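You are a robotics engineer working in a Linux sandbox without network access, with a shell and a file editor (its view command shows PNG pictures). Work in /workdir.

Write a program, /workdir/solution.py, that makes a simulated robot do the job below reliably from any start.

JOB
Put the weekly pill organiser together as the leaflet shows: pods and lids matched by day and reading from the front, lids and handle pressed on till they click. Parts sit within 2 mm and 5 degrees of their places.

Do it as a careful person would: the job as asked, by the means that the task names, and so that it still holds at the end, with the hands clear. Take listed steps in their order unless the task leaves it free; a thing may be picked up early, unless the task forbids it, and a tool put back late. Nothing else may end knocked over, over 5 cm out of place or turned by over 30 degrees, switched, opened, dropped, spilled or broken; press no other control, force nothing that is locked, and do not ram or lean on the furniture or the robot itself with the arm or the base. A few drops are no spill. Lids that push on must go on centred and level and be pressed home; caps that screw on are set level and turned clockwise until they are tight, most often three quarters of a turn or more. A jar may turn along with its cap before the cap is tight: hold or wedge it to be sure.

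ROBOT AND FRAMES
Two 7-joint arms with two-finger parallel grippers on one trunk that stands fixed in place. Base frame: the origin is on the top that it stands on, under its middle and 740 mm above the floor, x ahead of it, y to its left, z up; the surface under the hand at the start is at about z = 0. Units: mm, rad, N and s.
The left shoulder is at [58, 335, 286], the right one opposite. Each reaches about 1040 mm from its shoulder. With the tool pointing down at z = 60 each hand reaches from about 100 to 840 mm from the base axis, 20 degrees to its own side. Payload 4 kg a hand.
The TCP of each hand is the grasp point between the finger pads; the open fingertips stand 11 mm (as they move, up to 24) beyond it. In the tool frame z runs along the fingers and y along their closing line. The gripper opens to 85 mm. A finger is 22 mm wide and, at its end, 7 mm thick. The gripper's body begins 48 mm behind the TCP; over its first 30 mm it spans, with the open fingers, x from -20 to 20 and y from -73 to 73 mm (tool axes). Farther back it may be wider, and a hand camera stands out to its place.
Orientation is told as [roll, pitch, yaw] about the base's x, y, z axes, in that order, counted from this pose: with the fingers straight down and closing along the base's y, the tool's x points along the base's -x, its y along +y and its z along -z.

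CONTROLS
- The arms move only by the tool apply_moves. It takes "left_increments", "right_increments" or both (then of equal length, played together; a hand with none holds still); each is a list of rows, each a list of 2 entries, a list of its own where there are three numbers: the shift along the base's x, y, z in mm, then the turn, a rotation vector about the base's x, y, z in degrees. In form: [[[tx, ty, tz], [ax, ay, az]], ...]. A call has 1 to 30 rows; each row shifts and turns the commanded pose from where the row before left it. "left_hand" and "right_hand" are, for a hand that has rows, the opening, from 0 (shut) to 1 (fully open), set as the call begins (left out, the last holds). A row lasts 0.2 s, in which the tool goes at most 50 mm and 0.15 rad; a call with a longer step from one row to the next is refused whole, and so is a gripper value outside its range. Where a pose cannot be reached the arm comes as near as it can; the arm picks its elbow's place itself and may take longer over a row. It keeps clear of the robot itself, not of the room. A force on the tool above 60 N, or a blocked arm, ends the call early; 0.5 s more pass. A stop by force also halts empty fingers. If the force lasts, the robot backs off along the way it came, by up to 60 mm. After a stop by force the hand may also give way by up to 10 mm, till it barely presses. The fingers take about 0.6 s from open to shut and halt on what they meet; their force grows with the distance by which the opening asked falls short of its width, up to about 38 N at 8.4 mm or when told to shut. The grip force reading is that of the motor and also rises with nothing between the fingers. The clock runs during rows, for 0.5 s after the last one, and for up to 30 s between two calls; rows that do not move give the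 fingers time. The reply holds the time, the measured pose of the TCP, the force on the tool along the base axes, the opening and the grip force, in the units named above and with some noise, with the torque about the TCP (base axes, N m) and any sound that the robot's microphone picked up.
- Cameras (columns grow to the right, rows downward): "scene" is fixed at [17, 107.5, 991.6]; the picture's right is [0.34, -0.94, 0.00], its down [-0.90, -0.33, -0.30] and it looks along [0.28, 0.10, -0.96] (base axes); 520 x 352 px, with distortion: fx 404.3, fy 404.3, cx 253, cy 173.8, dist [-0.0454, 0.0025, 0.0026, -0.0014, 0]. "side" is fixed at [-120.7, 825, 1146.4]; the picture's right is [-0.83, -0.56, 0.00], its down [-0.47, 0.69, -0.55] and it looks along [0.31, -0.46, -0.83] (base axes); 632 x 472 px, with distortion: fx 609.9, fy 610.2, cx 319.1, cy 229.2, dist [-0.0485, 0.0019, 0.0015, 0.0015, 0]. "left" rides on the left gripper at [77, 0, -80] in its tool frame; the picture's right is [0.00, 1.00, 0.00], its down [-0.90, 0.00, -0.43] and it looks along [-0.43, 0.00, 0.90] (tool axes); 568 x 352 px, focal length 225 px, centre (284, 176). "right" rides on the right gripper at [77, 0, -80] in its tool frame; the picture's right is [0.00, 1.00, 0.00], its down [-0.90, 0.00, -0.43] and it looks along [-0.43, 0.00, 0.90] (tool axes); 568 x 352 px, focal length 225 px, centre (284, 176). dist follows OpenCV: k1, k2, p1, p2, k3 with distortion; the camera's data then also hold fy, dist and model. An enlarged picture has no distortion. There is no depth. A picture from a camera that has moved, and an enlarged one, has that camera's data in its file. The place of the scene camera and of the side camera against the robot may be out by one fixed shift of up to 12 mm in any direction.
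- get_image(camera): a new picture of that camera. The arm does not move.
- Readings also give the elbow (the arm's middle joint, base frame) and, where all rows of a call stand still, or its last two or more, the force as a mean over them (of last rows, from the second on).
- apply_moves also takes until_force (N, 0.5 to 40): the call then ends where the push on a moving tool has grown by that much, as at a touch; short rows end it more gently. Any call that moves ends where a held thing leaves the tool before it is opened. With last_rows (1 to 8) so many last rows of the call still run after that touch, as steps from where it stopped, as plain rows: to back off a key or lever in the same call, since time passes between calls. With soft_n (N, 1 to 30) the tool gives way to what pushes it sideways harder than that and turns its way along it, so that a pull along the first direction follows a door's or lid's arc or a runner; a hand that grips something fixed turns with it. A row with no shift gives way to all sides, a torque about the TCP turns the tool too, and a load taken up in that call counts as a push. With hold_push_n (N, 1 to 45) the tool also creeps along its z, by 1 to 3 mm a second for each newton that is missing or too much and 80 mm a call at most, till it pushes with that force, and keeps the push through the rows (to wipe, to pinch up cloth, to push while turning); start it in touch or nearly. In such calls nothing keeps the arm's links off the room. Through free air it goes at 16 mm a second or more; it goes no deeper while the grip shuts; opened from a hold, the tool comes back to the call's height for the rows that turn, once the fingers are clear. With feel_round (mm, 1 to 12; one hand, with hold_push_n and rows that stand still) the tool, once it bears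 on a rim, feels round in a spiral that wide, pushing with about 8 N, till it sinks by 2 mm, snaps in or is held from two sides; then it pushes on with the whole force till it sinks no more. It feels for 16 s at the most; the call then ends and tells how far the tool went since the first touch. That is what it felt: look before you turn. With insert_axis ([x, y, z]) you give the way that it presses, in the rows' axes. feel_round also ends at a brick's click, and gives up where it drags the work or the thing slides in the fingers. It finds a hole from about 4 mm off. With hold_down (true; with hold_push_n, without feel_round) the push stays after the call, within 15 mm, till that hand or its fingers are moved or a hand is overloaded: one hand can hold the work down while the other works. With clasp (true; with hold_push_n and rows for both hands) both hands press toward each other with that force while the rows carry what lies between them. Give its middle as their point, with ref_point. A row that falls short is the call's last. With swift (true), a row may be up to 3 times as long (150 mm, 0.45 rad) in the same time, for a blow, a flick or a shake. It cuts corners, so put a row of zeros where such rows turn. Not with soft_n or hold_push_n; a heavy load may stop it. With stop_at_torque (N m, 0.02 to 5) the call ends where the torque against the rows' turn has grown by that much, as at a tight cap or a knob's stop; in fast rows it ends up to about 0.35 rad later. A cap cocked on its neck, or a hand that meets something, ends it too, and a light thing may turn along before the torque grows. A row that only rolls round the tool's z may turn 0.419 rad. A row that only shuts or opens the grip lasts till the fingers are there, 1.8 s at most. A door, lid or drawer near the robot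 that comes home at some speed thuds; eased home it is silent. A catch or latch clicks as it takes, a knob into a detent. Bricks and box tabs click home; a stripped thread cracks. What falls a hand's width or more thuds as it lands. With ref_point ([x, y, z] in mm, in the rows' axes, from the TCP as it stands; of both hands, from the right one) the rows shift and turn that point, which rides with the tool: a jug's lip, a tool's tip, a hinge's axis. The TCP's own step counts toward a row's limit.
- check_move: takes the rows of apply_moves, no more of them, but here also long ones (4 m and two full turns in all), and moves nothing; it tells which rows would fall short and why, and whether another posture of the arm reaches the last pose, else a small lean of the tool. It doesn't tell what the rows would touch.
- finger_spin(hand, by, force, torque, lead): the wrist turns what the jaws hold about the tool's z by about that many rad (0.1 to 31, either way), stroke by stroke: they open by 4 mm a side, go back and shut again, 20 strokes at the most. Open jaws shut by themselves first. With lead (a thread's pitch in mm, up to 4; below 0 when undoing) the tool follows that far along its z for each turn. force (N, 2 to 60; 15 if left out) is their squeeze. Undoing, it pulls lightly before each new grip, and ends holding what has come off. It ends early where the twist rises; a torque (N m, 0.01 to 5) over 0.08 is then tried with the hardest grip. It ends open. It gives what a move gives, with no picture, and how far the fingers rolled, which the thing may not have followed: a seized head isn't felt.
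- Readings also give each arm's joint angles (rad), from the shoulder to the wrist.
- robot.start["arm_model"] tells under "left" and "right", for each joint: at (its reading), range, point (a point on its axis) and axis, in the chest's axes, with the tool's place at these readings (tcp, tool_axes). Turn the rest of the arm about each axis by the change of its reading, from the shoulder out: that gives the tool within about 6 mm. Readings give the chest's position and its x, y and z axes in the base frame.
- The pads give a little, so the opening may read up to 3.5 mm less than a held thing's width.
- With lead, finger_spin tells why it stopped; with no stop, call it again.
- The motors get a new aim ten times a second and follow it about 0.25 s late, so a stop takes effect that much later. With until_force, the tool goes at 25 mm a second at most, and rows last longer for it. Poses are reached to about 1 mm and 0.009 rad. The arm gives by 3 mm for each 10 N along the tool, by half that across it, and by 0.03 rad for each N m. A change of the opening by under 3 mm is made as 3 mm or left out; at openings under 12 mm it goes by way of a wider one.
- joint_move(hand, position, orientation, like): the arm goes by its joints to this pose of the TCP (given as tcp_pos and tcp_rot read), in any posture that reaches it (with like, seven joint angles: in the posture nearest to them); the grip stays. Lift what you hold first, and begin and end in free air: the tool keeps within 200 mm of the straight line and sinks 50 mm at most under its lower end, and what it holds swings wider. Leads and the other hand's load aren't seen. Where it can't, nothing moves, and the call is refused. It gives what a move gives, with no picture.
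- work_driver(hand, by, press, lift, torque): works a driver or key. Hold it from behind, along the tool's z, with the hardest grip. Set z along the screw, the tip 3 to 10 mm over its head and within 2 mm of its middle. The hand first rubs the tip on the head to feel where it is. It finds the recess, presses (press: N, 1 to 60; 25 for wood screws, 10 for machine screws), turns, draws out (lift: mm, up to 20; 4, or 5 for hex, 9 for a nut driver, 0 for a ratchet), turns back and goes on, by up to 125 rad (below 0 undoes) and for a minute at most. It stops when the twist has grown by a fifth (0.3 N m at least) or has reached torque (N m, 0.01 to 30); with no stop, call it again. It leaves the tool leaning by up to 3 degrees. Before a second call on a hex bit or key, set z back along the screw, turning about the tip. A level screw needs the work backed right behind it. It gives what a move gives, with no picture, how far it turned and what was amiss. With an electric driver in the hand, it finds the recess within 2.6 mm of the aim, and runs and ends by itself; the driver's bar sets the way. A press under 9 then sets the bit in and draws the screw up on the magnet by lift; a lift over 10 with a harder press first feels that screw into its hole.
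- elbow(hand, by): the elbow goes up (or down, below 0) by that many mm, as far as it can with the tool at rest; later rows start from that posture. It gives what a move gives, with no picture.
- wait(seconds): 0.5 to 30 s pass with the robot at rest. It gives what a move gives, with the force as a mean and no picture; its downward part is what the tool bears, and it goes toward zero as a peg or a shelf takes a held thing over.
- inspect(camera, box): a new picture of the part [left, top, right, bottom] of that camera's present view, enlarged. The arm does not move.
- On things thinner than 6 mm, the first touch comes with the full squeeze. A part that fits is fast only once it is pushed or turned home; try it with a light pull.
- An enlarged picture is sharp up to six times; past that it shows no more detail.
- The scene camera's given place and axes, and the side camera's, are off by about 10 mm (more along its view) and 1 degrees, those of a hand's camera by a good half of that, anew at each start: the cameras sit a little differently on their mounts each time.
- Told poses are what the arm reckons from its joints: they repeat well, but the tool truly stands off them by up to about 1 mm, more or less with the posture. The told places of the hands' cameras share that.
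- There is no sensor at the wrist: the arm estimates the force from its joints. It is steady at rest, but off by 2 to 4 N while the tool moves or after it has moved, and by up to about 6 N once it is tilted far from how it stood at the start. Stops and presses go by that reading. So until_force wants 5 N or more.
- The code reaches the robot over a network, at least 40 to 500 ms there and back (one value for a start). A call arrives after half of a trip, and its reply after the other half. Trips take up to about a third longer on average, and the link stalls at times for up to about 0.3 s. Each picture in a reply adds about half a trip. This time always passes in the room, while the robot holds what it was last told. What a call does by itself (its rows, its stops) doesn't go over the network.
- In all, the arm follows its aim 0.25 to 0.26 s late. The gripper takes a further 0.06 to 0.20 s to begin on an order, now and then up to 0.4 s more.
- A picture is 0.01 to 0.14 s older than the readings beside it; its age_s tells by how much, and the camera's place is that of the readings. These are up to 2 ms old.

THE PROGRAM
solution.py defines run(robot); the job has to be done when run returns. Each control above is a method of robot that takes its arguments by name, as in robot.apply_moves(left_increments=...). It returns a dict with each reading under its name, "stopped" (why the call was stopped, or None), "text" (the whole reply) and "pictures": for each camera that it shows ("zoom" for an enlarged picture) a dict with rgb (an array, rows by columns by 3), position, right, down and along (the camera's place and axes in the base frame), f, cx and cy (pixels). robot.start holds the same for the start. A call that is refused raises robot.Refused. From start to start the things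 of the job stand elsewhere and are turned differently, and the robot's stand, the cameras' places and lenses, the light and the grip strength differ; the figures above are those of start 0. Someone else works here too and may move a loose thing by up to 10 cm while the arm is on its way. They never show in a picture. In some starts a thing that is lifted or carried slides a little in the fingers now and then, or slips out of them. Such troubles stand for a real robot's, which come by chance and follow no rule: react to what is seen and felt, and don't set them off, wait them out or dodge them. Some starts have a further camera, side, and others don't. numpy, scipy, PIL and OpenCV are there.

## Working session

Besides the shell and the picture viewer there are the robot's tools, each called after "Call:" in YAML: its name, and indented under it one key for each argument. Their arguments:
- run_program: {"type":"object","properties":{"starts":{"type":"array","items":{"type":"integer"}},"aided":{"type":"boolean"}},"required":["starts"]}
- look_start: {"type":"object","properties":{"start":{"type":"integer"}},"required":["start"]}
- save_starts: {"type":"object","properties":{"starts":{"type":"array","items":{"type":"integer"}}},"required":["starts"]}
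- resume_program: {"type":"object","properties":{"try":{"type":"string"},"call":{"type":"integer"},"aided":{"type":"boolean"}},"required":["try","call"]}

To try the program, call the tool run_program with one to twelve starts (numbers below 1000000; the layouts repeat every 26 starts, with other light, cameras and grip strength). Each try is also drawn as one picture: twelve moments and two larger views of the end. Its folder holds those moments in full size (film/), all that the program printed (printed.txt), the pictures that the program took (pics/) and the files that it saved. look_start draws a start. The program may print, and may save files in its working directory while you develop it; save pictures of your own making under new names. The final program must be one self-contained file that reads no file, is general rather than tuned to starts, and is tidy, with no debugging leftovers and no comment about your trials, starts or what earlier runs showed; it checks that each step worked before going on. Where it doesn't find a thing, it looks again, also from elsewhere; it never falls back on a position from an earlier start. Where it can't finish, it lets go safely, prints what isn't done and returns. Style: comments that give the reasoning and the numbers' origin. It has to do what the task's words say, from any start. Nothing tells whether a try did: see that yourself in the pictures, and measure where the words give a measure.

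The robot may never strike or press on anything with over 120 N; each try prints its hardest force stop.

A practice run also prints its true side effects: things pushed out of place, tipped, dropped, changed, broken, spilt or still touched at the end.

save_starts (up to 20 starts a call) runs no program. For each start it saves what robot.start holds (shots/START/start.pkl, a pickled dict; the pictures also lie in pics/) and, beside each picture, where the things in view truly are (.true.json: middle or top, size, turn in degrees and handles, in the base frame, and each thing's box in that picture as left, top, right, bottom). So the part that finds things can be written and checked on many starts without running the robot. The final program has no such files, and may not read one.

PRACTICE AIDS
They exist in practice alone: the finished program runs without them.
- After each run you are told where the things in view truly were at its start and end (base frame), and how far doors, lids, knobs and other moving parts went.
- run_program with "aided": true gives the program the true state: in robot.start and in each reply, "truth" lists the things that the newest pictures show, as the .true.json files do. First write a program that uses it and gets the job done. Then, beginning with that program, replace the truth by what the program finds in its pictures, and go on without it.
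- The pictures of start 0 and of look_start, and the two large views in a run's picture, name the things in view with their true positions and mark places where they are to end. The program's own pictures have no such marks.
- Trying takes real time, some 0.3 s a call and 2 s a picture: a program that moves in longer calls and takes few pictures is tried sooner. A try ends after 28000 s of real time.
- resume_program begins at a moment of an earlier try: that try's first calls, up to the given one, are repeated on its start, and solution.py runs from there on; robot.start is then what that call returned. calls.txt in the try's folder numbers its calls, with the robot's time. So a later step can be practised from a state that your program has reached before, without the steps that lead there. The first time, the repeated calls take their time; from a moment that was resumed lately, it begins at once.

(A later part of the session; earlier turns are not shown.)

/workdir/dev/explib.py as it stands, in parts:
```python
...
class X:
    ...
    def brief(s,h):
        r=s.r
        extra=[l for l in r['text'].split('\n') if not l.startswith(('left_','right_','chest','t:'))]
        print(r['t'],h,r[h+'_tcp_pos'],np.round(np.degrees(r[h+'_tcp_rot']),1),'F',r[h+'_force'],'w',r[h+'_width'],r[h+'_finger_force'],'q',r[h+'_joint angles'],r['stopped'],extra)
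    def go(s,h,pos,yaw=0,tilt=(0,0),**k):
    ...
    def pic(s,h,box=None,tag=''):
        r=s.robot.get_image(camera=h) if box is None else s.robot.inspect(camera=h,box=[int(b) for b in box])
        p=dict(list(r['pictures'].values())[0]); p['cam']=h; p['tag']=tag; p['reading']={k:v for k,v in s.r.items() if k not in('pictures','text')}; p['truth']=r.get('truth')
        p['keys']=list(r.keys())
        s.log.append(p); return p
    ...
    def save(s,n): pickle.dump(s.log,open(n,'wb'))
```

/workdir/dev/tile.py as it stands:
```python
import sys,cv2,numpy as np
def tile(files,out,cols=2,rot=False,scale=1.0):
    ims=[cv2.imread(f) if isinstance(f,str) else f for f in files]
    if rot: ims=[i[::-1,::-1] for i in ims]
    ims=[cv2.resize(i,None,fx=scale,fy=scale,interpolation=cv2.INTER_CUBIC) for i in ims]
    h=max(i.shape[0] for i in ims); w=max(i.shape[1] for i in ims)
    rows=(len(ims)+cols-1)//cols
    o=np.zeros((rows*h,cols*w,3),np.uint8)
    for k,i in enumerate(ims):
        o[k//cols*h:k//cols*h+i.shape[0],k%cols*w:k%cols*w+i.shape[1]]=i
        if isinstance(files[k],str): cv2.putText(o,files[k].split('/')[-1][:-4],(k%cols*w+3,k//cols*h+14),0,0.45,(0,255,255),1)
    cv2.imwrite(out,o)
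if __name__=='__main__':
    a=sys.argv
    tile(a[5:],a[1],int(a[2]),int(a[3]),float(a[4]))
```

View /workdir/dev/a.png

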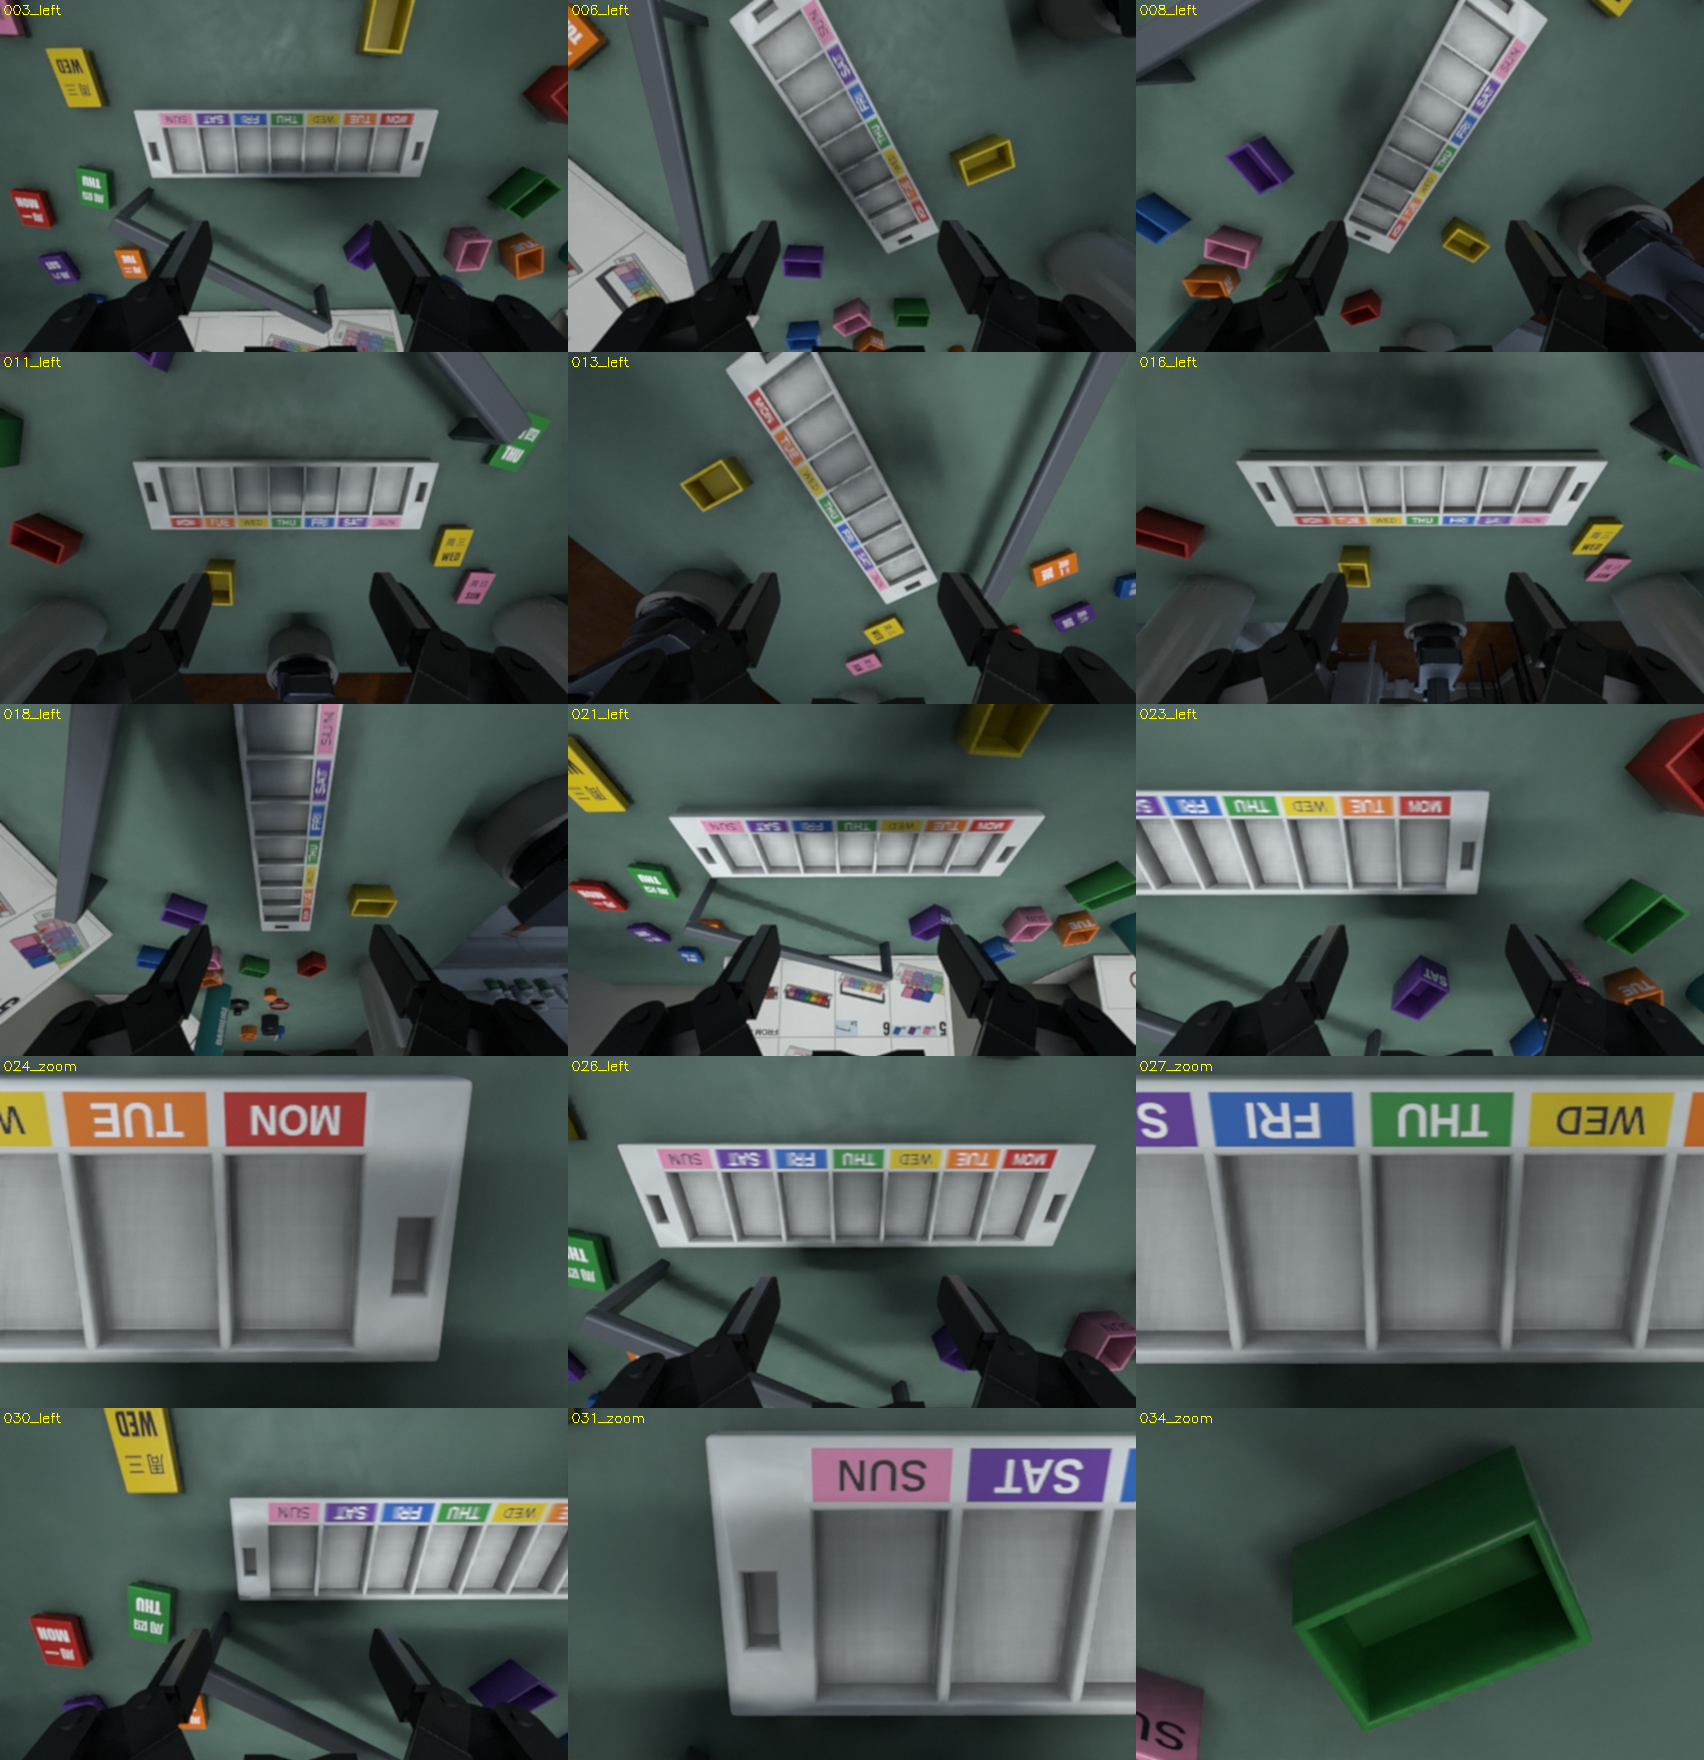

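View /workdir/dev/b.png

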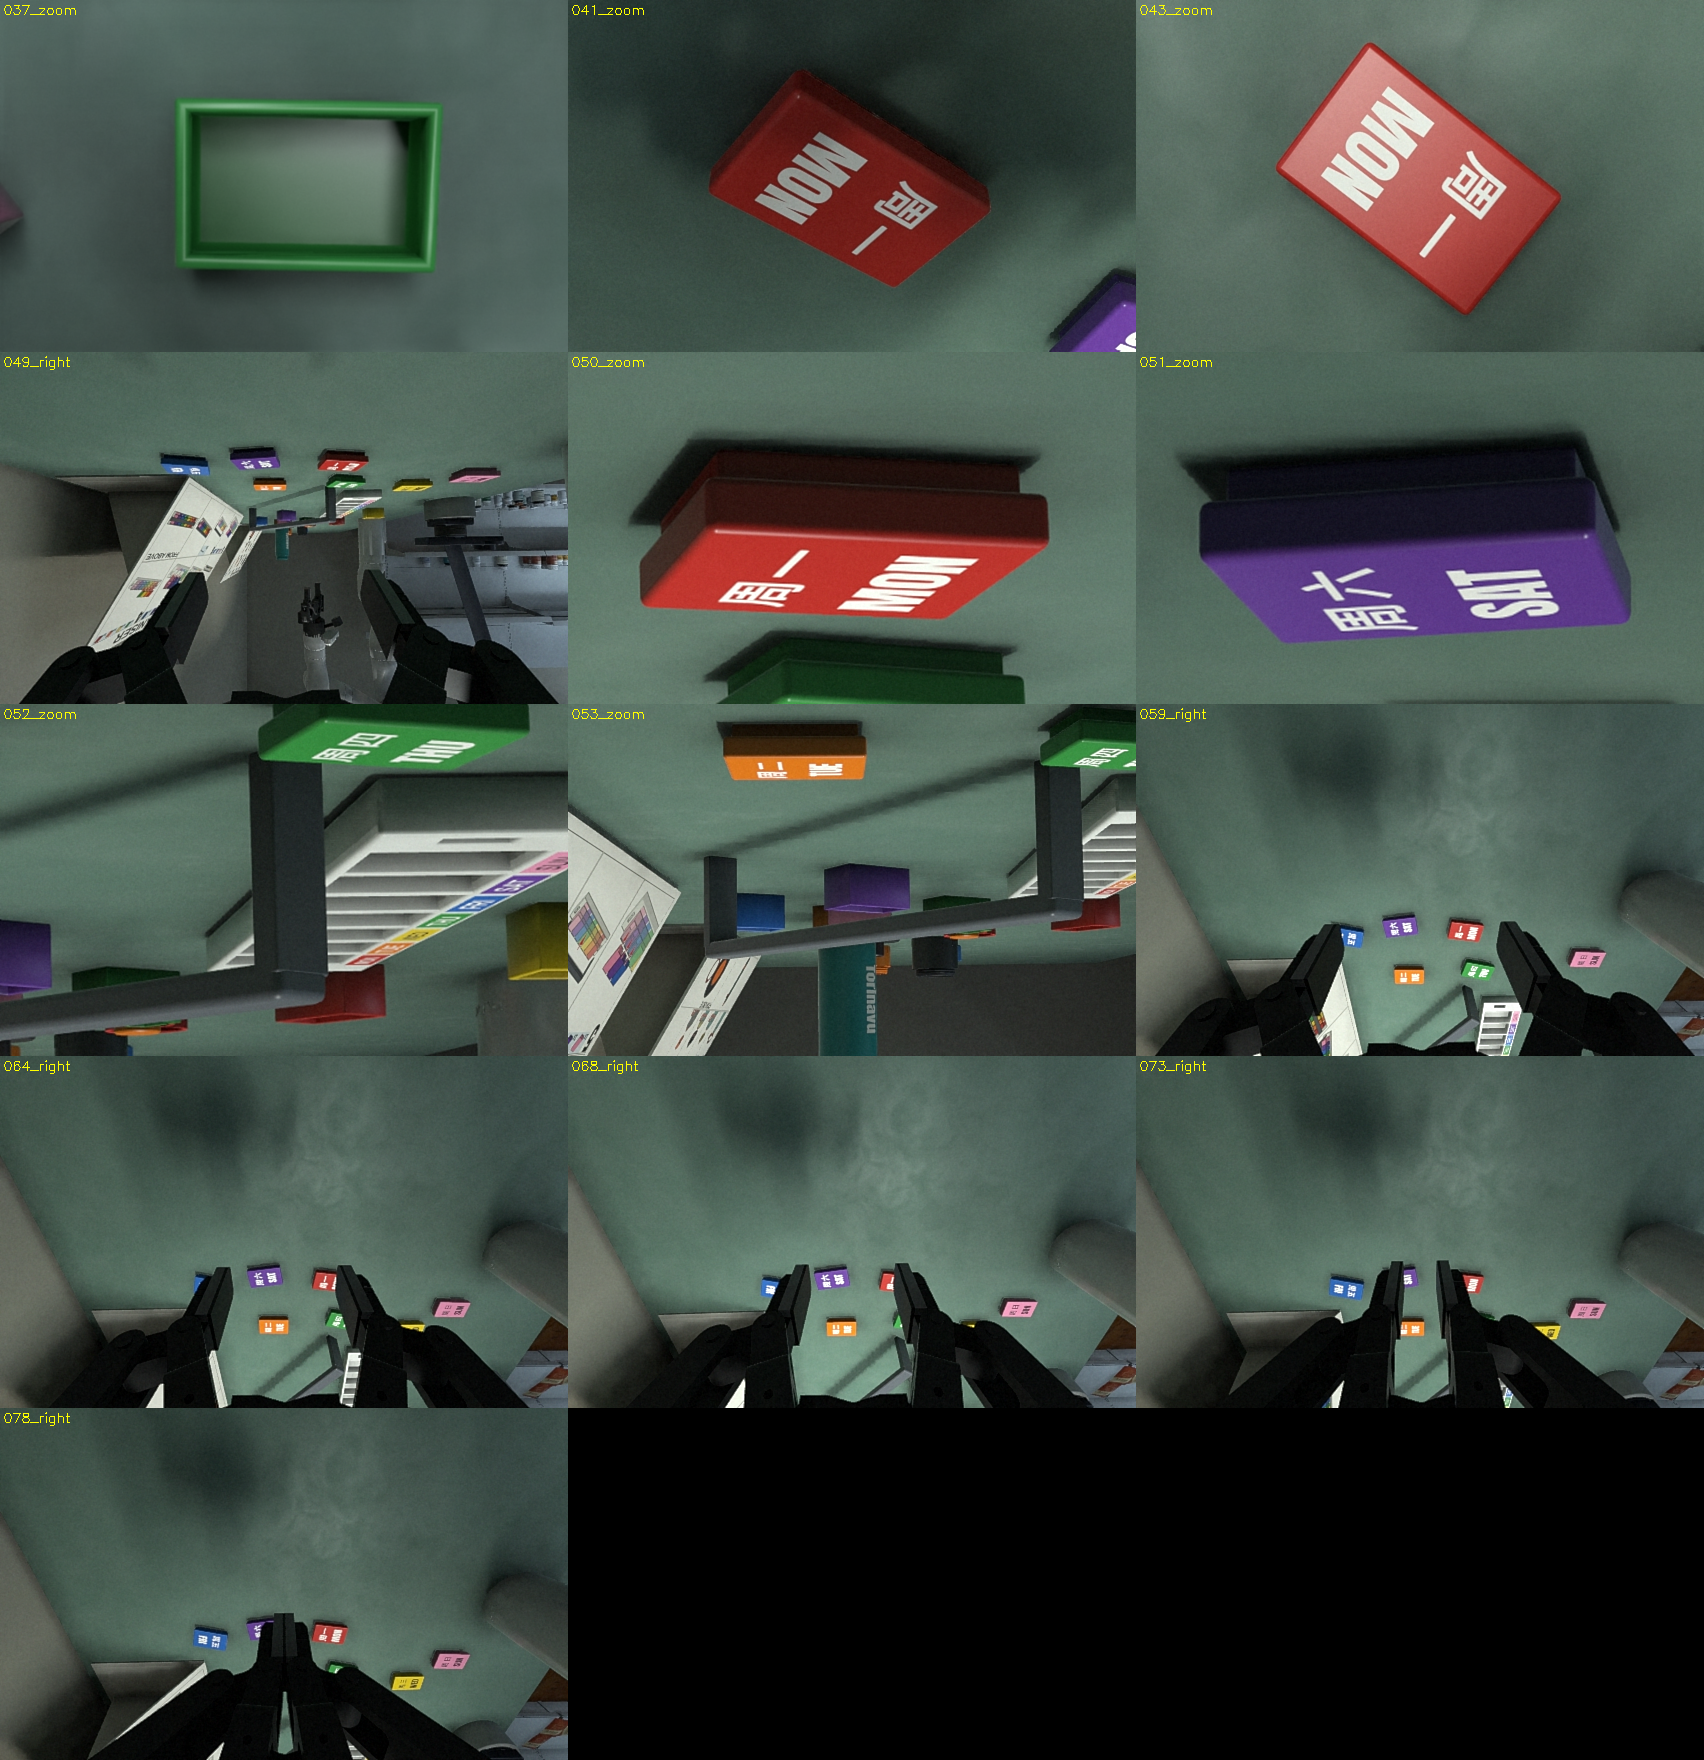

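```bash
cd /workdir; cat > dev/geo1.py <<'E'
import pickle,numpy as np,cv2,sys
sys.path.insert(0,'dev')
from tile import tile
from scipy.spatial.transform import Rotation as Rot
from scipy.optimize import least_squares
from scipy.ndimage import map_coordinates, gaussian_filter1d
np.set_printoptions(precision=3,suppress=True,linewidth=170)
L=pickle.load(open('runs/004_start16/exp1.pkl','rb'))
print(L[0]['keys'])
for p in L[:4]+L[-3:]:
    h=p['cam'];r=p['reading']
    R=Rot.from_euler('xyz',r[h+'_tcp_rot']).as_matrix()@np.diag([-1,1,-1.])
    print(h,R.T@(p['position']-r[h+'_tcp_pos']),R.T@p['along'],R.T@p['right'],p['f'],p['cx'],p['cy'])
def proj(p,d,P):
    A=np.array([p['right'],p['down'],p['along']]); 
    q=(P-p['position'])@A.T
    q=Rot.from_rotvec(np.radians(d[3:6])).inv().apply(q-d[:3])
    return q[:,:2]/q[:,2:]*p['f']*(1+d[6])+[p['cx']+d[7],p['cy']+d[8]]
names='pitch lw ly0 ly1 hx hy0 hy1 sx0 sx1 sy0 sy1 bw by0 by1'.split()
g0=np.array([36,16,-33.5,-21,148,-36,36,133.5,142.5,-4,17,16.5,-19,32.5])
def edges(g):
    pitch,lw,ly0,ly1,hx,hy0,hy1,sx0,sx1,sy0,sy1,bw,by0,by1=g
    E=[]
    def rect(x0,x1,y0,y1,kind,n,m):
        c=np.array([[x0,y0,17],[x1,y0,17],[x1,y1,17],[x0,y1,17]])
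        for i in range(4):
            a,b=c[i],c[(i+1)%4]; k=n if i%2==0 else m
            t=(b-a)/np.linalg.norm(b-a)
            for s in (np.arange(k)+1)/(k+1): E.append((*(a+s*(b-a)),*t,kind))
    for i in range(7):
        x=(i-3)*pitch; rect(x-lw,x+lw,ly0,ly1,0,8,4); rect(x-bw,x+bw,by0,by1,3,6,8)
    rect(-hx,hx,hy0,hy1,1,60,20)
    rect(sx0,sx1,sy0,sy1,2,3,6);rect(-sx1,-sx0,sy0,sy1,2,3,6)
    E=np.array(E); return E[:,:3],E[:,3:6],E[:,6].astype(int)
V=[p for p in L if p['tag']=='caddy']
def world(c,P): return Rot.from_euler('z',c[2],degrees=True).apply(P)+[c[0],c[1],c[3]]
x=np.r_[np.zeros(9),250,24,-90,0,g0,np.zeros(6*len(V))]
def dd(x,i):
    d=x[:9].copy(); d[:6]+=x[27+6*i:33+6*i]; return d
for it,rng in enumerate([7,4,2,1.5,1.2,1,1]):
    P,T,K=edges(x[13:27]); obs=[]
    for i,p in enumerate(V):
        W=world(x[9:13],P); u=proj(p,dd(x,i),W); t=proj(p,dd(x,i),world(x[9:13],P+T))-u; sc=np.median(np.linalg.norm(t,axis=1)); t/=np.linalg.norm(t,axis=1)[:,None]
        n=np.c_[-t[:,1],t[:,0]] # outward
        r=max(rng*sc,2); s=np.arange(-r-2,r+2.01,.25)
        im=p['rgb'].astype(float); f=im.min(2)
        xy=u[:,None]+s[None,:,None]*n[:,None]
        pr=map_coordinates(f,[xy[...,1],xy[...,0]],order=1)
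        g=gaussian_filter1d(pr,3,axis=1,order=1)*np.where(K==1,-1,1)[:,None]
        j=g[:,8:-8].argmax(1)+8
        ok=(xy[...,0].min(1)>1)&(xy[...,0].max(1)<566)&(xy[...,1].min(1)>1)&(xy[...,1].max(1)<350)&(g.max(1)>1)
        if it<3: ok&=K<=1
        if it<1: ok&=K==1
        obs.append((ok,(u+s[j][:,None]*n)[ok],n[ok],sc))
    free=list(range(6))+[9,10,11]
    if it>=2: free+=list(range(14,27))
    if it>=4: free+=list(range(27,len(x)))+[6,7,8,12]
    def res(v,split=False):
        y=x.copy(); y[free]=v; P,_,_=edges(y[13:27]); W=world(y[9:13],P)
        R=[((proj(p,dd(y,i),W[o[0]])-o[1])*o[2]).sum(1) for i,(p,o) in enumerate(zip(V,obs))]
        return R if split else np.r_[np.concatenate(R),(y[27:].reshape(-1,6)/[.5,.5,.5,.1,.1,.1]).ravel()*.5]
    so=least_squares(res,x[free],loss='soft_l1',f_scale=.5,max_nfev=15); x[free]=so.x
    print(it,x[:9],x[9:13],np.array([np.median(abs(r)) for r in res(so.x,True)]))
print(dict(zip(names,x[13:27].round(2).tolist()))); print(x[27:].reshape(-1,6))
# rectified zooms
out=[]
for i,p in enumerate(V):
    if p['f']>300:
        P,T,K=edges(x[13:27]); im=cv2.resize(p['rgb'][:,:,::-1],None,fx=2,fy=2,interpolation=cv2.INTER_CUBIC)
        for u in proj(p,dd(x,i),world(x[9:13],P)): cv2.circle(im,tuple(np.round(u*2+.5).astype(int).tolist()),1,(255,0,255),-1)
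        for z,col in ((3,(0,0,255)),(5,(0,255,255)),(7,(0,255,0)),(9,(255,0,0))):
          Q=P[K>=2].copy(); Q[:,2]=z
          for u in proj(p,dd(x,i),world(x[9:13],Q)): cv2.circle(im,tuple(np.round(u*2+.5).astype(int).tolist()),1,col,-1)
        out.append(im)
tile(out[::2],'dev/a.png',1)
E
time python3 dev/geo1.py
```

```text
['stopped', 'text', 'taken', 'truth', 'pictures']
left [ 77.101  -0.087 -79.4  ] [-0.43  -0.001  0.903] [-0.002  1.     0.   ] 224.9 284.0 176.0
left [ 77.056   0.206 -79.169] [-0.43  -0.001  0.903] [-0.001  1.     0.001] 224.9 284.0 176.0
left [ 76.928   0.251 -79.454] [-0.43  -0.001  0.903] [-0.001  1.     0.001] 224.9 284.0 176.0
left [ 76.903   0.261 -79.287] [-0.43  -0.     0.903] [-0.002  1.    -0.001] 224.9 284.0 176.0
right [ 77.836  -0.176 -79.269] [-0.43   0.     0.903] [-0.002  1.    -0.001] 224.9 284.0 176.0
right [ 77.917  -0.107 -79.089] [-0.431 -0.     0.902] [-0.001  1.    -0.   ] 224.9 284.0 176.0
right [ 77.906   0.073 -79.091] [-0.431 -0.001  0.902] [-0.002  1.    -0.   ] 224.9 284.0 176.0
0 [-4.65   1.472 -6.103  0.317  0.617 -0.085  0.     0.     0.   ] [249.637  24.846 -89.737   0.   ] [0.169 0.133 0.116 0.117 0.141 0.267 0.217 0.133 0.199 0.322 0.138 0.303 0.088 0.454]
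1 [-4.815  1.065 -6.192  0.227  0.646 -0.077  0.     0.     0.   ] [249.58   24.806 -89.728   0.   ] [0.271 0.314 0.383 0.299 0.231 0.528 0.488 0.302 0.485 0.547 0.412 1.008 0.398 1.046]
2 [-4.859  1.028 -5.645  0.246  0.66  -0.076  0.     0.     0.   ] [245.462  24.796 -89.728   0.   ] [0.24  0.218 0.281 0.253 0.251 0.452 0.291 0.146 0.278 0.359 0.216 0.521 0.218 0.348]
3 [-4.969  1.112 -6.171  0.248  0.676 -0.073  0.     0.     0.   ] [247.267  24.752 -89.723   0.   ] [0.23  0.251 0.293 0.221 0.255 0.385 0.414 0.25  0.25  0.432 0.201 0.648 0.234 0.582]
4 [-4.931 -1.278 -1.235  0.072  0.558 -0.068 -0.007 -0.187 -1.347] [243.374  24.36  -89.767  -3.889] [0.236 0.181 0.201 0.212 0.21  0.23  0.267 0.278 0.161 0.456 0.165 0.415 0.156 0.475]
5 [-4.877 -1.305 -1.19   0.097  0.536 -0.043 -0.007 -0.19  -1.396] [179.437  24.122 -89.797  -3.926] [0.251 0.236 0.244 0.235 0.249 0.24  0.253 0.253 0.231 0.448 0.221 0.413 0.24  0.517]
6 [-4.903 -1.303 -1.16   0.085  0.543 -0.047 -0.007 -0.193 -1.351] [226.695  24.296 -89.79   -3.956] [0.248 0.246 0.25  0.244 0.247 0.249 0.253 0.25  0.246 0.395 0.246 0.437 0.244 0.481]
{'pitch': 36.0, 'lw': 15.89, 'ly0': -9.3, 'ly1': 2.29, 'hx': 147.85, 'hy0': -12.14, 'hy1': 60.03, 'sx0': 133.6, 'sx1': 142.26, 'sy0': 19.59, 'sy1': 39.98, 'bw': 16.58, 'by0': -0.13, 'by1': 55.44}
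[[ 0.378 -0.534  0.598 -0.052 -0.062  0.002]
 [ 0.071  0.14   0.361  0.315 -0.231 -0.079]
 [-0.164  0.145  0.116  0.575 -0.036  0.049]
 [ 0.032 -0.218  0.098  0.528  0.128  0.094]
 [ 0.919 -0.076  0.267  0.374  0.131  0.015]
 [ 0.087  1.058 -0.629  1.125  0.065  0.11 ]
 [-0.156  0.703 -0.107  0.71  -0.064 -0.084]
 [-0.055 -1.705  0.078 -0.024  0.035 -0.049]
 [-0.134 -0.131  0.05  -0.242  0.034  0.023]
 [-0.51   0.2   -0.102 -0.239  0.105  0.083]
 [-0.094  0.042  0.016 -0.117 -0.006 -0.002]
 [-0.154 -0.726 -0.163 -0.533 -0.011  0.004]
 [ 0.131  0.09  -0.159 -0.095 -0.054 -0.057]
 [ 0.03   0.229 -0.526 -0.202 -0.063 -0.101]]
real	0m21.491s
user	0m28.846s
sys	0m0.320s
```

View /workdir/dev/a.png

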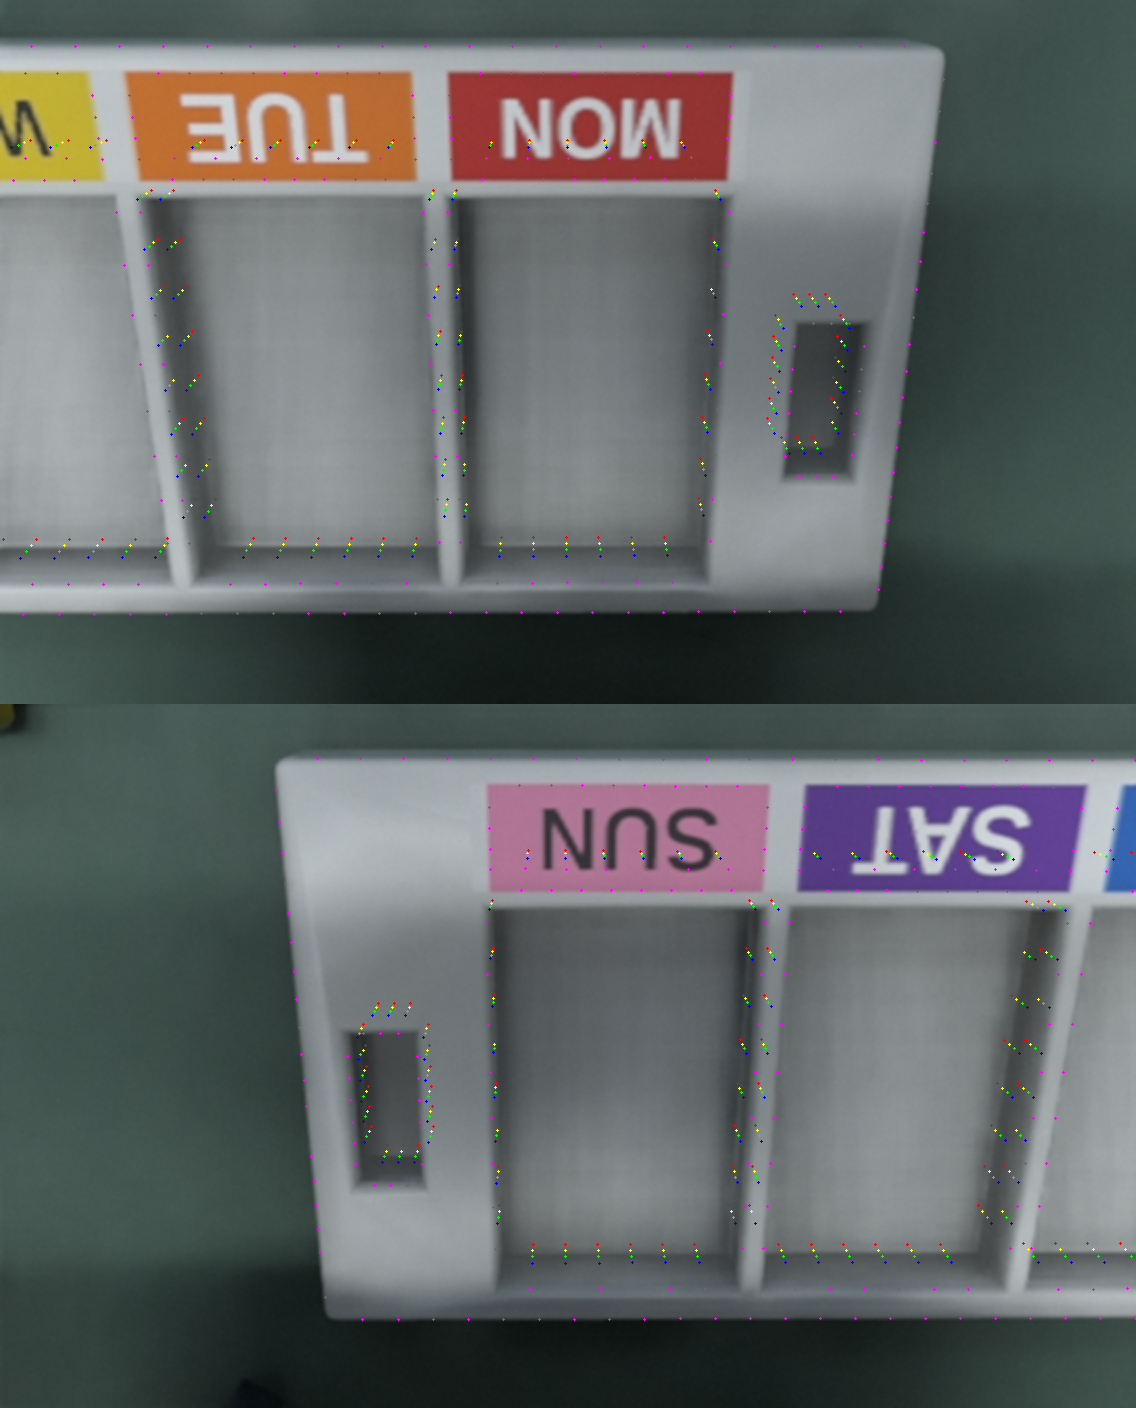

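```bash
cd /workdir; python3 - <<'E'
s=open('dev/geo1.py').read()
s=s.replace("g0=np.array([36,16,-33.5,-21,148,-36,36,133.5,142.5,-4,17,16.5,-19,32.5])","g0=np.array([36,16,-33.25,-21.7,148,-36,36,133.6,142.4,-4.4,16.4,16.5,-19.5,31.5])")
s=s.replace("free+=list(range(14,27))","free+=[14,15,16,17,19,20,21,22,23,24,25,26]")
s=s.replace("    E=[]\n","    E=[]; hy0=-hy1\n")
s=s.replace("x=np.r_[np.zeros(9)","x=np.r_[np.zeros(7),-.5,-.5")
s=s.replace("+[6,7,8,12]","+([6,7,8,12] if it==6 else [])")
s=s.replace("if it<3: ok&=K<=1","if it<3 or sc<2.5: ok&=K<=1\n        if it>=2 and i in (5,7,9,11,13,8,10,12): ok&=~((K==1)&(abs(P[:,1])>35.5)&(n[:,1]<0))\n        a=np.arange(len(j)); off=np.clip(.5*(g[a,j-1]-g[a,j+1])/np.minimum(g[a,j-1]-2*g[a,j]+g[a,j+1],-1e-6),-.5,.5)*.25")
s=s.replace("(u+s[j][:,None]*n)","(u+(s[j]+off)[:,None]*n)").replace("r=max(rng*sc,2)","r=max(rng*sc,1.25)").replace("[7,4,2,1.5,1.2,1,1]","[7,3,1.5,1,.8,.8,.8]").replace("gaussian_filter1d(pr,3","gaussian_filter1d(pr,2")
s=s.replace("    print(it,x","    if it>=5: print(dict(zip(names,x[13:27].round(2).tolist()))); print(x[27:].reshape(-1,6))\n    print(it,x").replace("\nprint(dict(zip","\n#")
open('dev/geo1.py','w').write(s)
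E
time python3 dev/geo1.py | tail -n +9
```

```text
0 [-4.746  1.718 -6.151  0.487  0.538 -0.088  0.    -0.5   -0.5  ] [249.623  24.776 -89.741   0.   ] [0.103 0.159 0.16  0.12  0.128 0.26  0.153 0.121 0.106 0.403 0.172 0.186 0.136 0.41 ]
1 [-4.82   1.192 -6.069  0.377  0.558 -0.104  0.    -0.5   -0.5  ] [249.588  24.737 -89.722   0.   ] [0.176 0.163 0.202 0.191 0.154 0.378 0.251 0.236 0.213 0.602 0.202 0.623 0.226 0.733]
2 [-4.84   1.257 -5.478  0.426  0.561 -0.093  0.    -0.5   -0.5  ] [249.458  24.719 -89.727   0.   ] [0.15  0.142 0.246 0.22  0.239 0.366 0.253 0.137 0.131 0.288 0.161 0.421 0.116 0.395]
3 [-4.875  1.276 -5.777  0.42   0.568 -0.085  0.    -0.5   -0.5  ] [249.461  24.729 -89.735   0.   ] [0.157 0.158 0.242 0.207 0.234 0.374 0.257 0.148 0.129 0.373 0.137 0.465 0.135 0.458]
4 [-5.091 -0.217 -5.683 -0.019  0.571 -0.04   0.    -0.5   -0.5  ] [249.699  24.387 -89.778   0.   ] [0.144 0.13  0.167 0.175 0.148 0.224 0.174 0.135 0.126 0.3   0.123 0.42  0.118 0.349]
{'pitch': 36.0, 'lw': 15.88, 'ly0': -33.17, 'ly1': -21.54, 'hx': 147.54, 'hy0': -36.0, 'hy1': 35.98, 'sx0': 133.32, 'sx1': 141.88, 'sy0': -4.45, 'sy1': 15.62, 'bw': 16.65, 'by0': -19.71, 'by1': 31.69}
[[ 0.012 -0.115  0.165  0.037 -0.043 -0.025]
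 [ 0.094  0.315  0.043  0.257 -0.106 -0.027]
 [ 0.03   0.1    0.012  0.26   0.075  0.122]
 [-0.079 -0.17  -0.043  0.089  0.091  0.075]
 [ 0.424  0.086  0.184  0.103 -0.024 -0.029]
 [ 0.073 -0.331 -0.151  0.051  0.023  0.104]
 [ 0.183  1.158  0.454  0.405  0.018  0.089]
 [-0.11  -0.256  0.17  -0.051 -0.006 -0.056]
 [ 0.313  0.071  0.173 -0.127 -0.161 -0.051]
 [ 0.2   -0.152 -0.194 -0.249 -0.172 -0.019]
 [-0.123  0.262 -0.189 -0.037 -0.029 -0.021]
 [-0.172 -0.175 -0.397 -0.241  0.003 -0.027]
 [-0.656 -0.07   0.126 -0.1    0.213  0.006]
 [-0.352 -0.055 -0.396 -0.179  0.137 -0.049]]
5 [-5.094 -0.234 -5.69  -0.023  0.569 -0.035  0.    -0.5   -0.5  ] [249.692  24.378 -89.784   0.   ] [0.142 0.136 0.175 0.176 0.146 0.227 0.17  0.134 0.121 0.319 0.124 0.411 0.118 0.336]
{'pitch': 36.0, 'lw': 15.88, 'ly0': -33.17, 'ly1': -21.54, 'hx': 147.54, 'hy0': -36.0, 'hy1': 35.98, 'sx0': 133.32, 'sx1': 141.88, 'sy0': -4.46, 'sy1': 15.62, 'bw': 16.65, 'by0': -19.71, 'by1': 31.69}
[[ 0.104 -0.105  0.243  0.033 -0.044 -0.017]
 [ 0.097  0.414  0.092  0.267 -0.091 -0.034]
 [ 0.007  0.13   0.133  0.256  0.087  0.107]
 [-0.008 -0.184  0.012  0.089  0.077  0.079]
 [ 0.445  0.07   0.178  0.111 -0.014 -0.039]
 [ 0.103 -0.396 -0.197  0.063  0.012  0.106]
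 [ 0.147  1.151  0.487  0.413  0.043  0.049]
 [-0.071 -0.357  0.112 -0.05  -0.005 -0.047]
 [ 0.35   0.081  0.103 -0.127 -0.174 -0.045]
 [ 0.096 -0.152 -0.254 -0.268 -0.187 -0.017]
 [-0.099  0.274 -0.231 -0.039 -0.04  -0.015]
 [-0.292 -0.189 -0.448 -0.269 -0.007 -0.023]
 [-0.629 -0.059  0.108 -0.106  0.204  0.012]
 [-0.465 -0.035 -0.438 -0.2    0.124 -0.046]]
6 [-4.86  -0.363 -5.072  0.01   0.592 -0.046 -0.002 -0.127 -0.605] [249.714  24.43  -89.778  -0.354] [0.14  0.135 0.173 0.177 0.152 0.227 0.169 0.139 0.123 0.318 0.125 0.4   0.124 0.328]
real	0m10.012s
user	0m13.078s
sys	0m0.095s
```

```bash
cd /workdir; cat >> dev/explib.py <<'E'
    def rel(s,h,d,n=1,rv=(0,0,0),still=0,**k):
        rows=[[list(np.array(d,float)/n),list(np.array(rv,float)/n)]]*n+[[[0,0,0],[0,0,0]]]*still
        s.r=s.robot.apply_moves(**{h+'_increments':rows},**k)
        print('rel',d,rv,k,end=' -> '); s.brief(h); return s.r
E
sed -i "s/('left_','right_','chest','t:')/('left_','right_','chest','t:','left joints','right joints')/; s/,'q',r\[h+'_joint angles'\]/,'T',r[h+'_ft_torque']/" dev/explib.py
cat dev/explib.py - > solution.py <<'E'
np.set_printoptions(suppress=True)
def run(robot):
    x=X(robot)
    x.go('right',[380,-330,300],-60)
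    x.go('left',[250,200,120],20)
    x.go('left',[150,190,60],90)
    for d in ([0,0,0],[0,0,0],[.3,0,0],[.3,0,0],[.3,0,0],[.3,0,0],[-.3,0,0],[-.3,0,0],[-.3,0,0],[-.3,0,0],[0,1,0],[0,-1,0],[0,0,10],[0,0,-10],[0,0,10],[0,0,-10],[0,0,10],[0,0,-10]): x.rel('left',d)
    for w in (1,.58,0.05):
        x.go('left',[150,190,35],90,left_hand=w); x.rel('left',[0,0,0],3)
        x.rel('left',[0,0,-28],28,until_force=6); x.rel('left',[0,0,0],3)
        x.rel('left',[0,0,-1],still=2); x.rel('left',[0,0,-1],still=2)
        x.go('left',[150,190,35],90)
    x.go('left',[150,190,90],90,left_hand=.75)
    x.go('left',[140,104,90],86)
    x.pic('left',tag='above')
    x.go('left',[140,104,37.5],86)
    x.pic('left',[194,140,374,250],tag='pre')
    x.rel('left',[0,0,0],left_hand=0);x.rel('left',[0,0,0],2)
    x.pic('left',[194,140,374,250],tag='held')
    x.rel('left',[0,0,50],3)
    x.go('left',[255.7,60.4,68],90)
    x.pic('left',tag='over');x.pic('left',[194,80,374,250],tag='over')
    for dy in (0,-.6,-1.2,-1.8,-2.4,.6,1.2,1.8,2.4):
        x.go('left',[255.7,60.4+dy,58],90)
        x.rel('left',[0,0,-20],10,until_force=6)
        x.rel('left',[0,0,0],2)
        p=x.pic('left',[194,80,374,250],tag='in'); print([ (t['name'],t['centre'],t['yaw'],t['tilt'],t['foot_top_z']) for t in p['truth'] if t['name'] in('pill caddy','yellow day pod')])
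        x.rel('left',[0,0,58-x.r['left_tcp_pos'][2]],3)
    x.go('left',[255.7+1.5,60.4+1.5,56],90)
    x.rel('left',[0,0,0],3,hold_push_n=10,feel_round=4)
    x.rel('left',[0,0,0],left_hand=.72)
    x.rel('left',[0,0,60],3)
    p=x.pic('left',tag='after'); print([ (t['name'],t['centre'],t['yaw'],t['tilt'],t['foot_top_z']) for t in p['truth'] if t['name'] in('pill caddy','yellow day pod')])
    x.go('left',[300,350,250],90)
    x.go('right',[187,-173,90],-89,right_hand=.75)
    x.go('right',[187,-173,27.5],-89)
    x.pic('right',[194,140,374,250],tag='pre')
    x.rel('right',[0,0,0],right_hand=0);x.rel('right',[0,0,0],2)
    x.pic('right',[194,140,374,250],tag='held')
    x.rel('right',[0,0,50],3)
    x.go('right',[255.7,60.4,72],-90)
    x.pic('right',tag='over');x.pic('right',[194,80,374,250],tag='over')
    for dy in (3,2.4,1.8,1.2,.6,0):
        x.go('right',[255.7,60.4+dy,65],-90)
        x.rel('right',[0,0,-16],8,until_force=6)
        x.rel('right',[0,0,0],2)
        p=x.pic('right',[194,80,374,250],tag='in'); print([ (t['name'],t['centre'],t['yaw'],t['tilt'],t['foot_top_z']) for t in p['truth'] if t['name'] in('pill caddy','yellow day pod','yellow pod lid')])
        if x.r['right_tcp_pos'][2]<57.5: break
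        x.rel('right',[0,0,65-x.r['right_tcp_pos'][2]],3)
    x.rel('right',[0,0,0],3,hold_push_n=25,feel_round=3)
    x.rel('right',[0,0,0],right_hand=.72)
    x.rel('right',[0,0,60],3)
    p=x.pic('right',tag='after'); print([ (t['name'],t['centre'],t['yaw'],t['tilt'],t['foot_top_z']) for t in p['truth'] if t['name'] in('pill caddy','yellow day pod','yellow pod lid')])
    x.go('right',[399,-34,120],-127,right_hand=.5)
    x.pic('right',tag='handle')
    x.go('right',[399,-34,72],-127)
    x.pic('right',tag='handle')
    x.rel('right',[0,0,0],right_hand=0);x.rel('right',[0,0,0],2)
    x.rel('right',[0,0,60],3)
    x.go('right',[255.7,24.4,132],-90)
    x.go('right',[255.7,24.4,95],-90)
    x.pic('right',tag='handle over');x.pic('right',[234,0,334,60],tag='handle over');x.pic('right',[234,220,334,290],tag='handle over')
    x.rel('right',[0,0,-24],12,until_force=6)
    x.rel('right',[0,0,0],2)
    x.rel('right',[0,0,0],3,hold_push_n=35,feel_round=3)
    x.rel('right',[0,0,0],right_hand=.5)
    x.rel('right',[0,0,60],3)
    p=x.pic('right',tag='after'); print([ (t['name'],t['centre'],t['yaw'],t['tilt'],t['foot_top_z']) for t in p['truth'] if t['name'] in('pill caddy','caddy handle')])
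    x.save('exp2.pkl')
E
```

```text
(no output)
```

Call:
run_program:
  starts: [16]
  aided: true

```text
start 16: the program ran to its end; ended at 191 s after 141 calls; force stops 0; side effects: none; picture: runs/005_start16/film.png
truly, at the start (base frame, mm): pill caddy middle [250.0, 24.0, 9.0], turned -90.0 degrees; red day pod middle [200.0, 292.0, 14.0], turned 146.0 degrees; orange day pod middle [405.0, 340.0, 14.0], turned -64.0 degrees; yellow day pod middle [140.0, 104.0, 14.0], turned -94.0 degrees; green day pod middle [308.0, 300.0, 14.0], turned -121.0 degrees; blue day pod middle [483.0, 263.0, 14.0], turned -115.0 degrees; purple day pod middle [389.0, 129.0, 14.0], turned -124.0 degrees; pink day pod middle [392.0, 262.0, 14.0], turned -85.0 degrees; red pod lid middle [331.0, -281.0, 7.0], turned -98.0 degrees; orange pod lid middle [420.0, -187.0, 7.0], turned -91.0 degrees; yellow pod lid middle [187.0, -173.0, 7.0], turned -89.0 degrees; green pod lid middle [303.0, -198.0, 7.0], turned -104.0 degrees; blue pod lid middle [514.0, -273.0, 7.0], turned 76.0 degrees; purple pod lid middle [430.0, -290.0, 7.0], turned -82.0 degrees; pink pod lid middle [127.0, -222.0, 7.0], turned -92.0 degrees; caddy handle middle [399.0, -34.0, 32.0], turned -127.0 degrees
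truly, at the end (base frame, mm): pill caddy middle [251.0, 25.0, 9.0], turned -91.0 degrees; red day pod middle [200.0, 292.0, 14.0], turned 146.0 degrees; orange day pod middle [405.0, 340.0, 14.0], turned -64.0 degrees; yellow day pod middle [257.0, 61.0, 19.0], turned -90.0 degrees; green day pod middle [308.0, 300.0, 14.0], turned -121.0 degrees; blue day pod middle [483.0, 263.0, 14.0], turned -115.0 degrees; purple day pod middle [389.0, 129.0, 14.0], turned -124.0 degrees; pink day pod middle [392.0, 262.0, 14.0], turned -85.0 degrees; red pod lid middle [331.0, -281.0, 7.0], turned -98.0 degrees; orange pod lid middle [420.0, -187.0, 7.0], turned -91.0 degrees; yellow pod lid middle [187.0, -173.0, 7.0], turned -89.0 degrees; green pod lid middle [303.0, -198.0, 7.0], turned -104.0 degrees; blue pod lid middle [514.0, -273.0, 7.0], turned 76.0 degrees; purple pod lid middle [430.0, -290.0, 7.0], turned -82.0 degrees; pink pod lid middle [127.0, -222.0, 7.0], turned -92.0 degrees; caddy handle middle [257.0, 25.0, 37.0], turned -91.0 degrees
3, -0.09, 0.04] None []
go [399 -34  72] -127 (0, 0) -> 175.7 right [398.3, -33.9, 71.8] [   0.4   -0.1 -126.7] F [-0.3, 0.5, 1.4] w 42.8 0.0 T [-0.02, -0.17, 0.1] None []
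rel [0, 0, 0] (0, 0, 0) {'right_hand': 0} -> 177.1 right [398.4, -33.8, 72.0] [   0.4   -0.1 -126.7] F [-0.1, 0.4, 1.5] w 20.2 38.0 T [-0.05, -0.12, 0.13] None []
rel [0, 0, 0] (0, 0, 0) {} -> 178.1 right [398.4, -33.8, 72.0] [   0.4   -0.1 -126.7] F [-0.2, 1.0, 0.7] w 20.2 37.9 T [-0.05, -0.25, 0.15] None []
rel [0, 0, 60] (0, 0, 0) {} -> 179.3 right [398.5, -33.6, 132.7] [   0.4   -0.1 -126.8] F [-1.4, 0.4, -1.0] w 20.2 37.4 T [0.06, -0.13, -0.13] None []
go [255.7  24.4 132. ] -90 (0, 0) -> 181.3 right [256.0, 24.5, 131.5] [ -0.2  -0.1 -90.1] F [-1.1, 1.3, -1.5] w 20.2 38.1 T [-0.32, -0.05, -0.01] None []
go [255.7  24.4  95. ] -90 (0, 0) -> 182.5 right [255.3, 24.3, 95.0] [ -0.2  -0.1 -90.1] F [-0.1, -0.3, -0.5] w 20.2 37.6 T [0.14, 0.03, 0.06] None []
rel [0, 0, -24] (0, 0, 0) {'until_force': 6} -> 184.7 right [254.8, 25.0, 89.2] [ -0.2   0.  -90. ] F [-2.1, 0.4, 1.2] w 20.2 37.6 T [0.08, -0.31, -0.04] stopped in row 6 (right hand): the force on the tool changed by as much as was asked; the commanded pose now lies on the row's line, as far along as the tool got ["stopped in row 6 (right hand): the force on the tool changed by as much as was asked; the commanded pose now lies on the row's line, as far along as the tool got"]
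rel [0, 0, 0] (0, 0, 0) {} -> 185.7 right [255.0, 24.9, 89.2] [ -0.2   0.  -90.1] F [-1.9, 0.7, 1.2] w 20.2 38.0 T [-0.07, -0.25, -0.09] None []
rel [0, 0, 0] (0, 0, 0) {'hold_push_n': 35, 'feel_round': 3} -> 188.6 right [256.7, 24.1, 77.2] [  0.1   0.1 -90.6] F [-2.2, 0.3, 0.6] w 20.2 37.7 T [-0.28, -0.4, 0.1] stopped in row 3 (right hand): it sank and bears again, or is held from two sides; the commanded pose is now the measured one ['the right tool went since the first touch: [0.8, -1.7, -11.3]', 'heard: snap', 'stopped in row 3 (right hand): it sank and bears again, or is held from two sides; the commanded pose is now the measured one']
rel [0, 0, 0] (0, 0, 0) {'right_hand': 0.5} -> 189.8 right [256.7, 25.1, 77.1] [  0.    0.1 -90.6] F [-2.1, 1.4, 0.3] w 42.5 0.0 T [-0.27, -0.33, -0.04] None []
rel [0, 0, 60] (0, 0, 0) {} -> 191.0 right [256.6, 24.5, 138.0] [  0.1   0.2 -90.7] F [-0.9, 1.7, -0.2] w 42.5 0.0 T [-0.06, -0.16, -0.23] None []
[('pill caddy', [251.0, 25.0, 9.0], -91.0, 0, [0.0, 17.0]), ('caddy handle', [257.0, 25.0, 37.0], -91.0, 0, [5.0, 69.0])]
```

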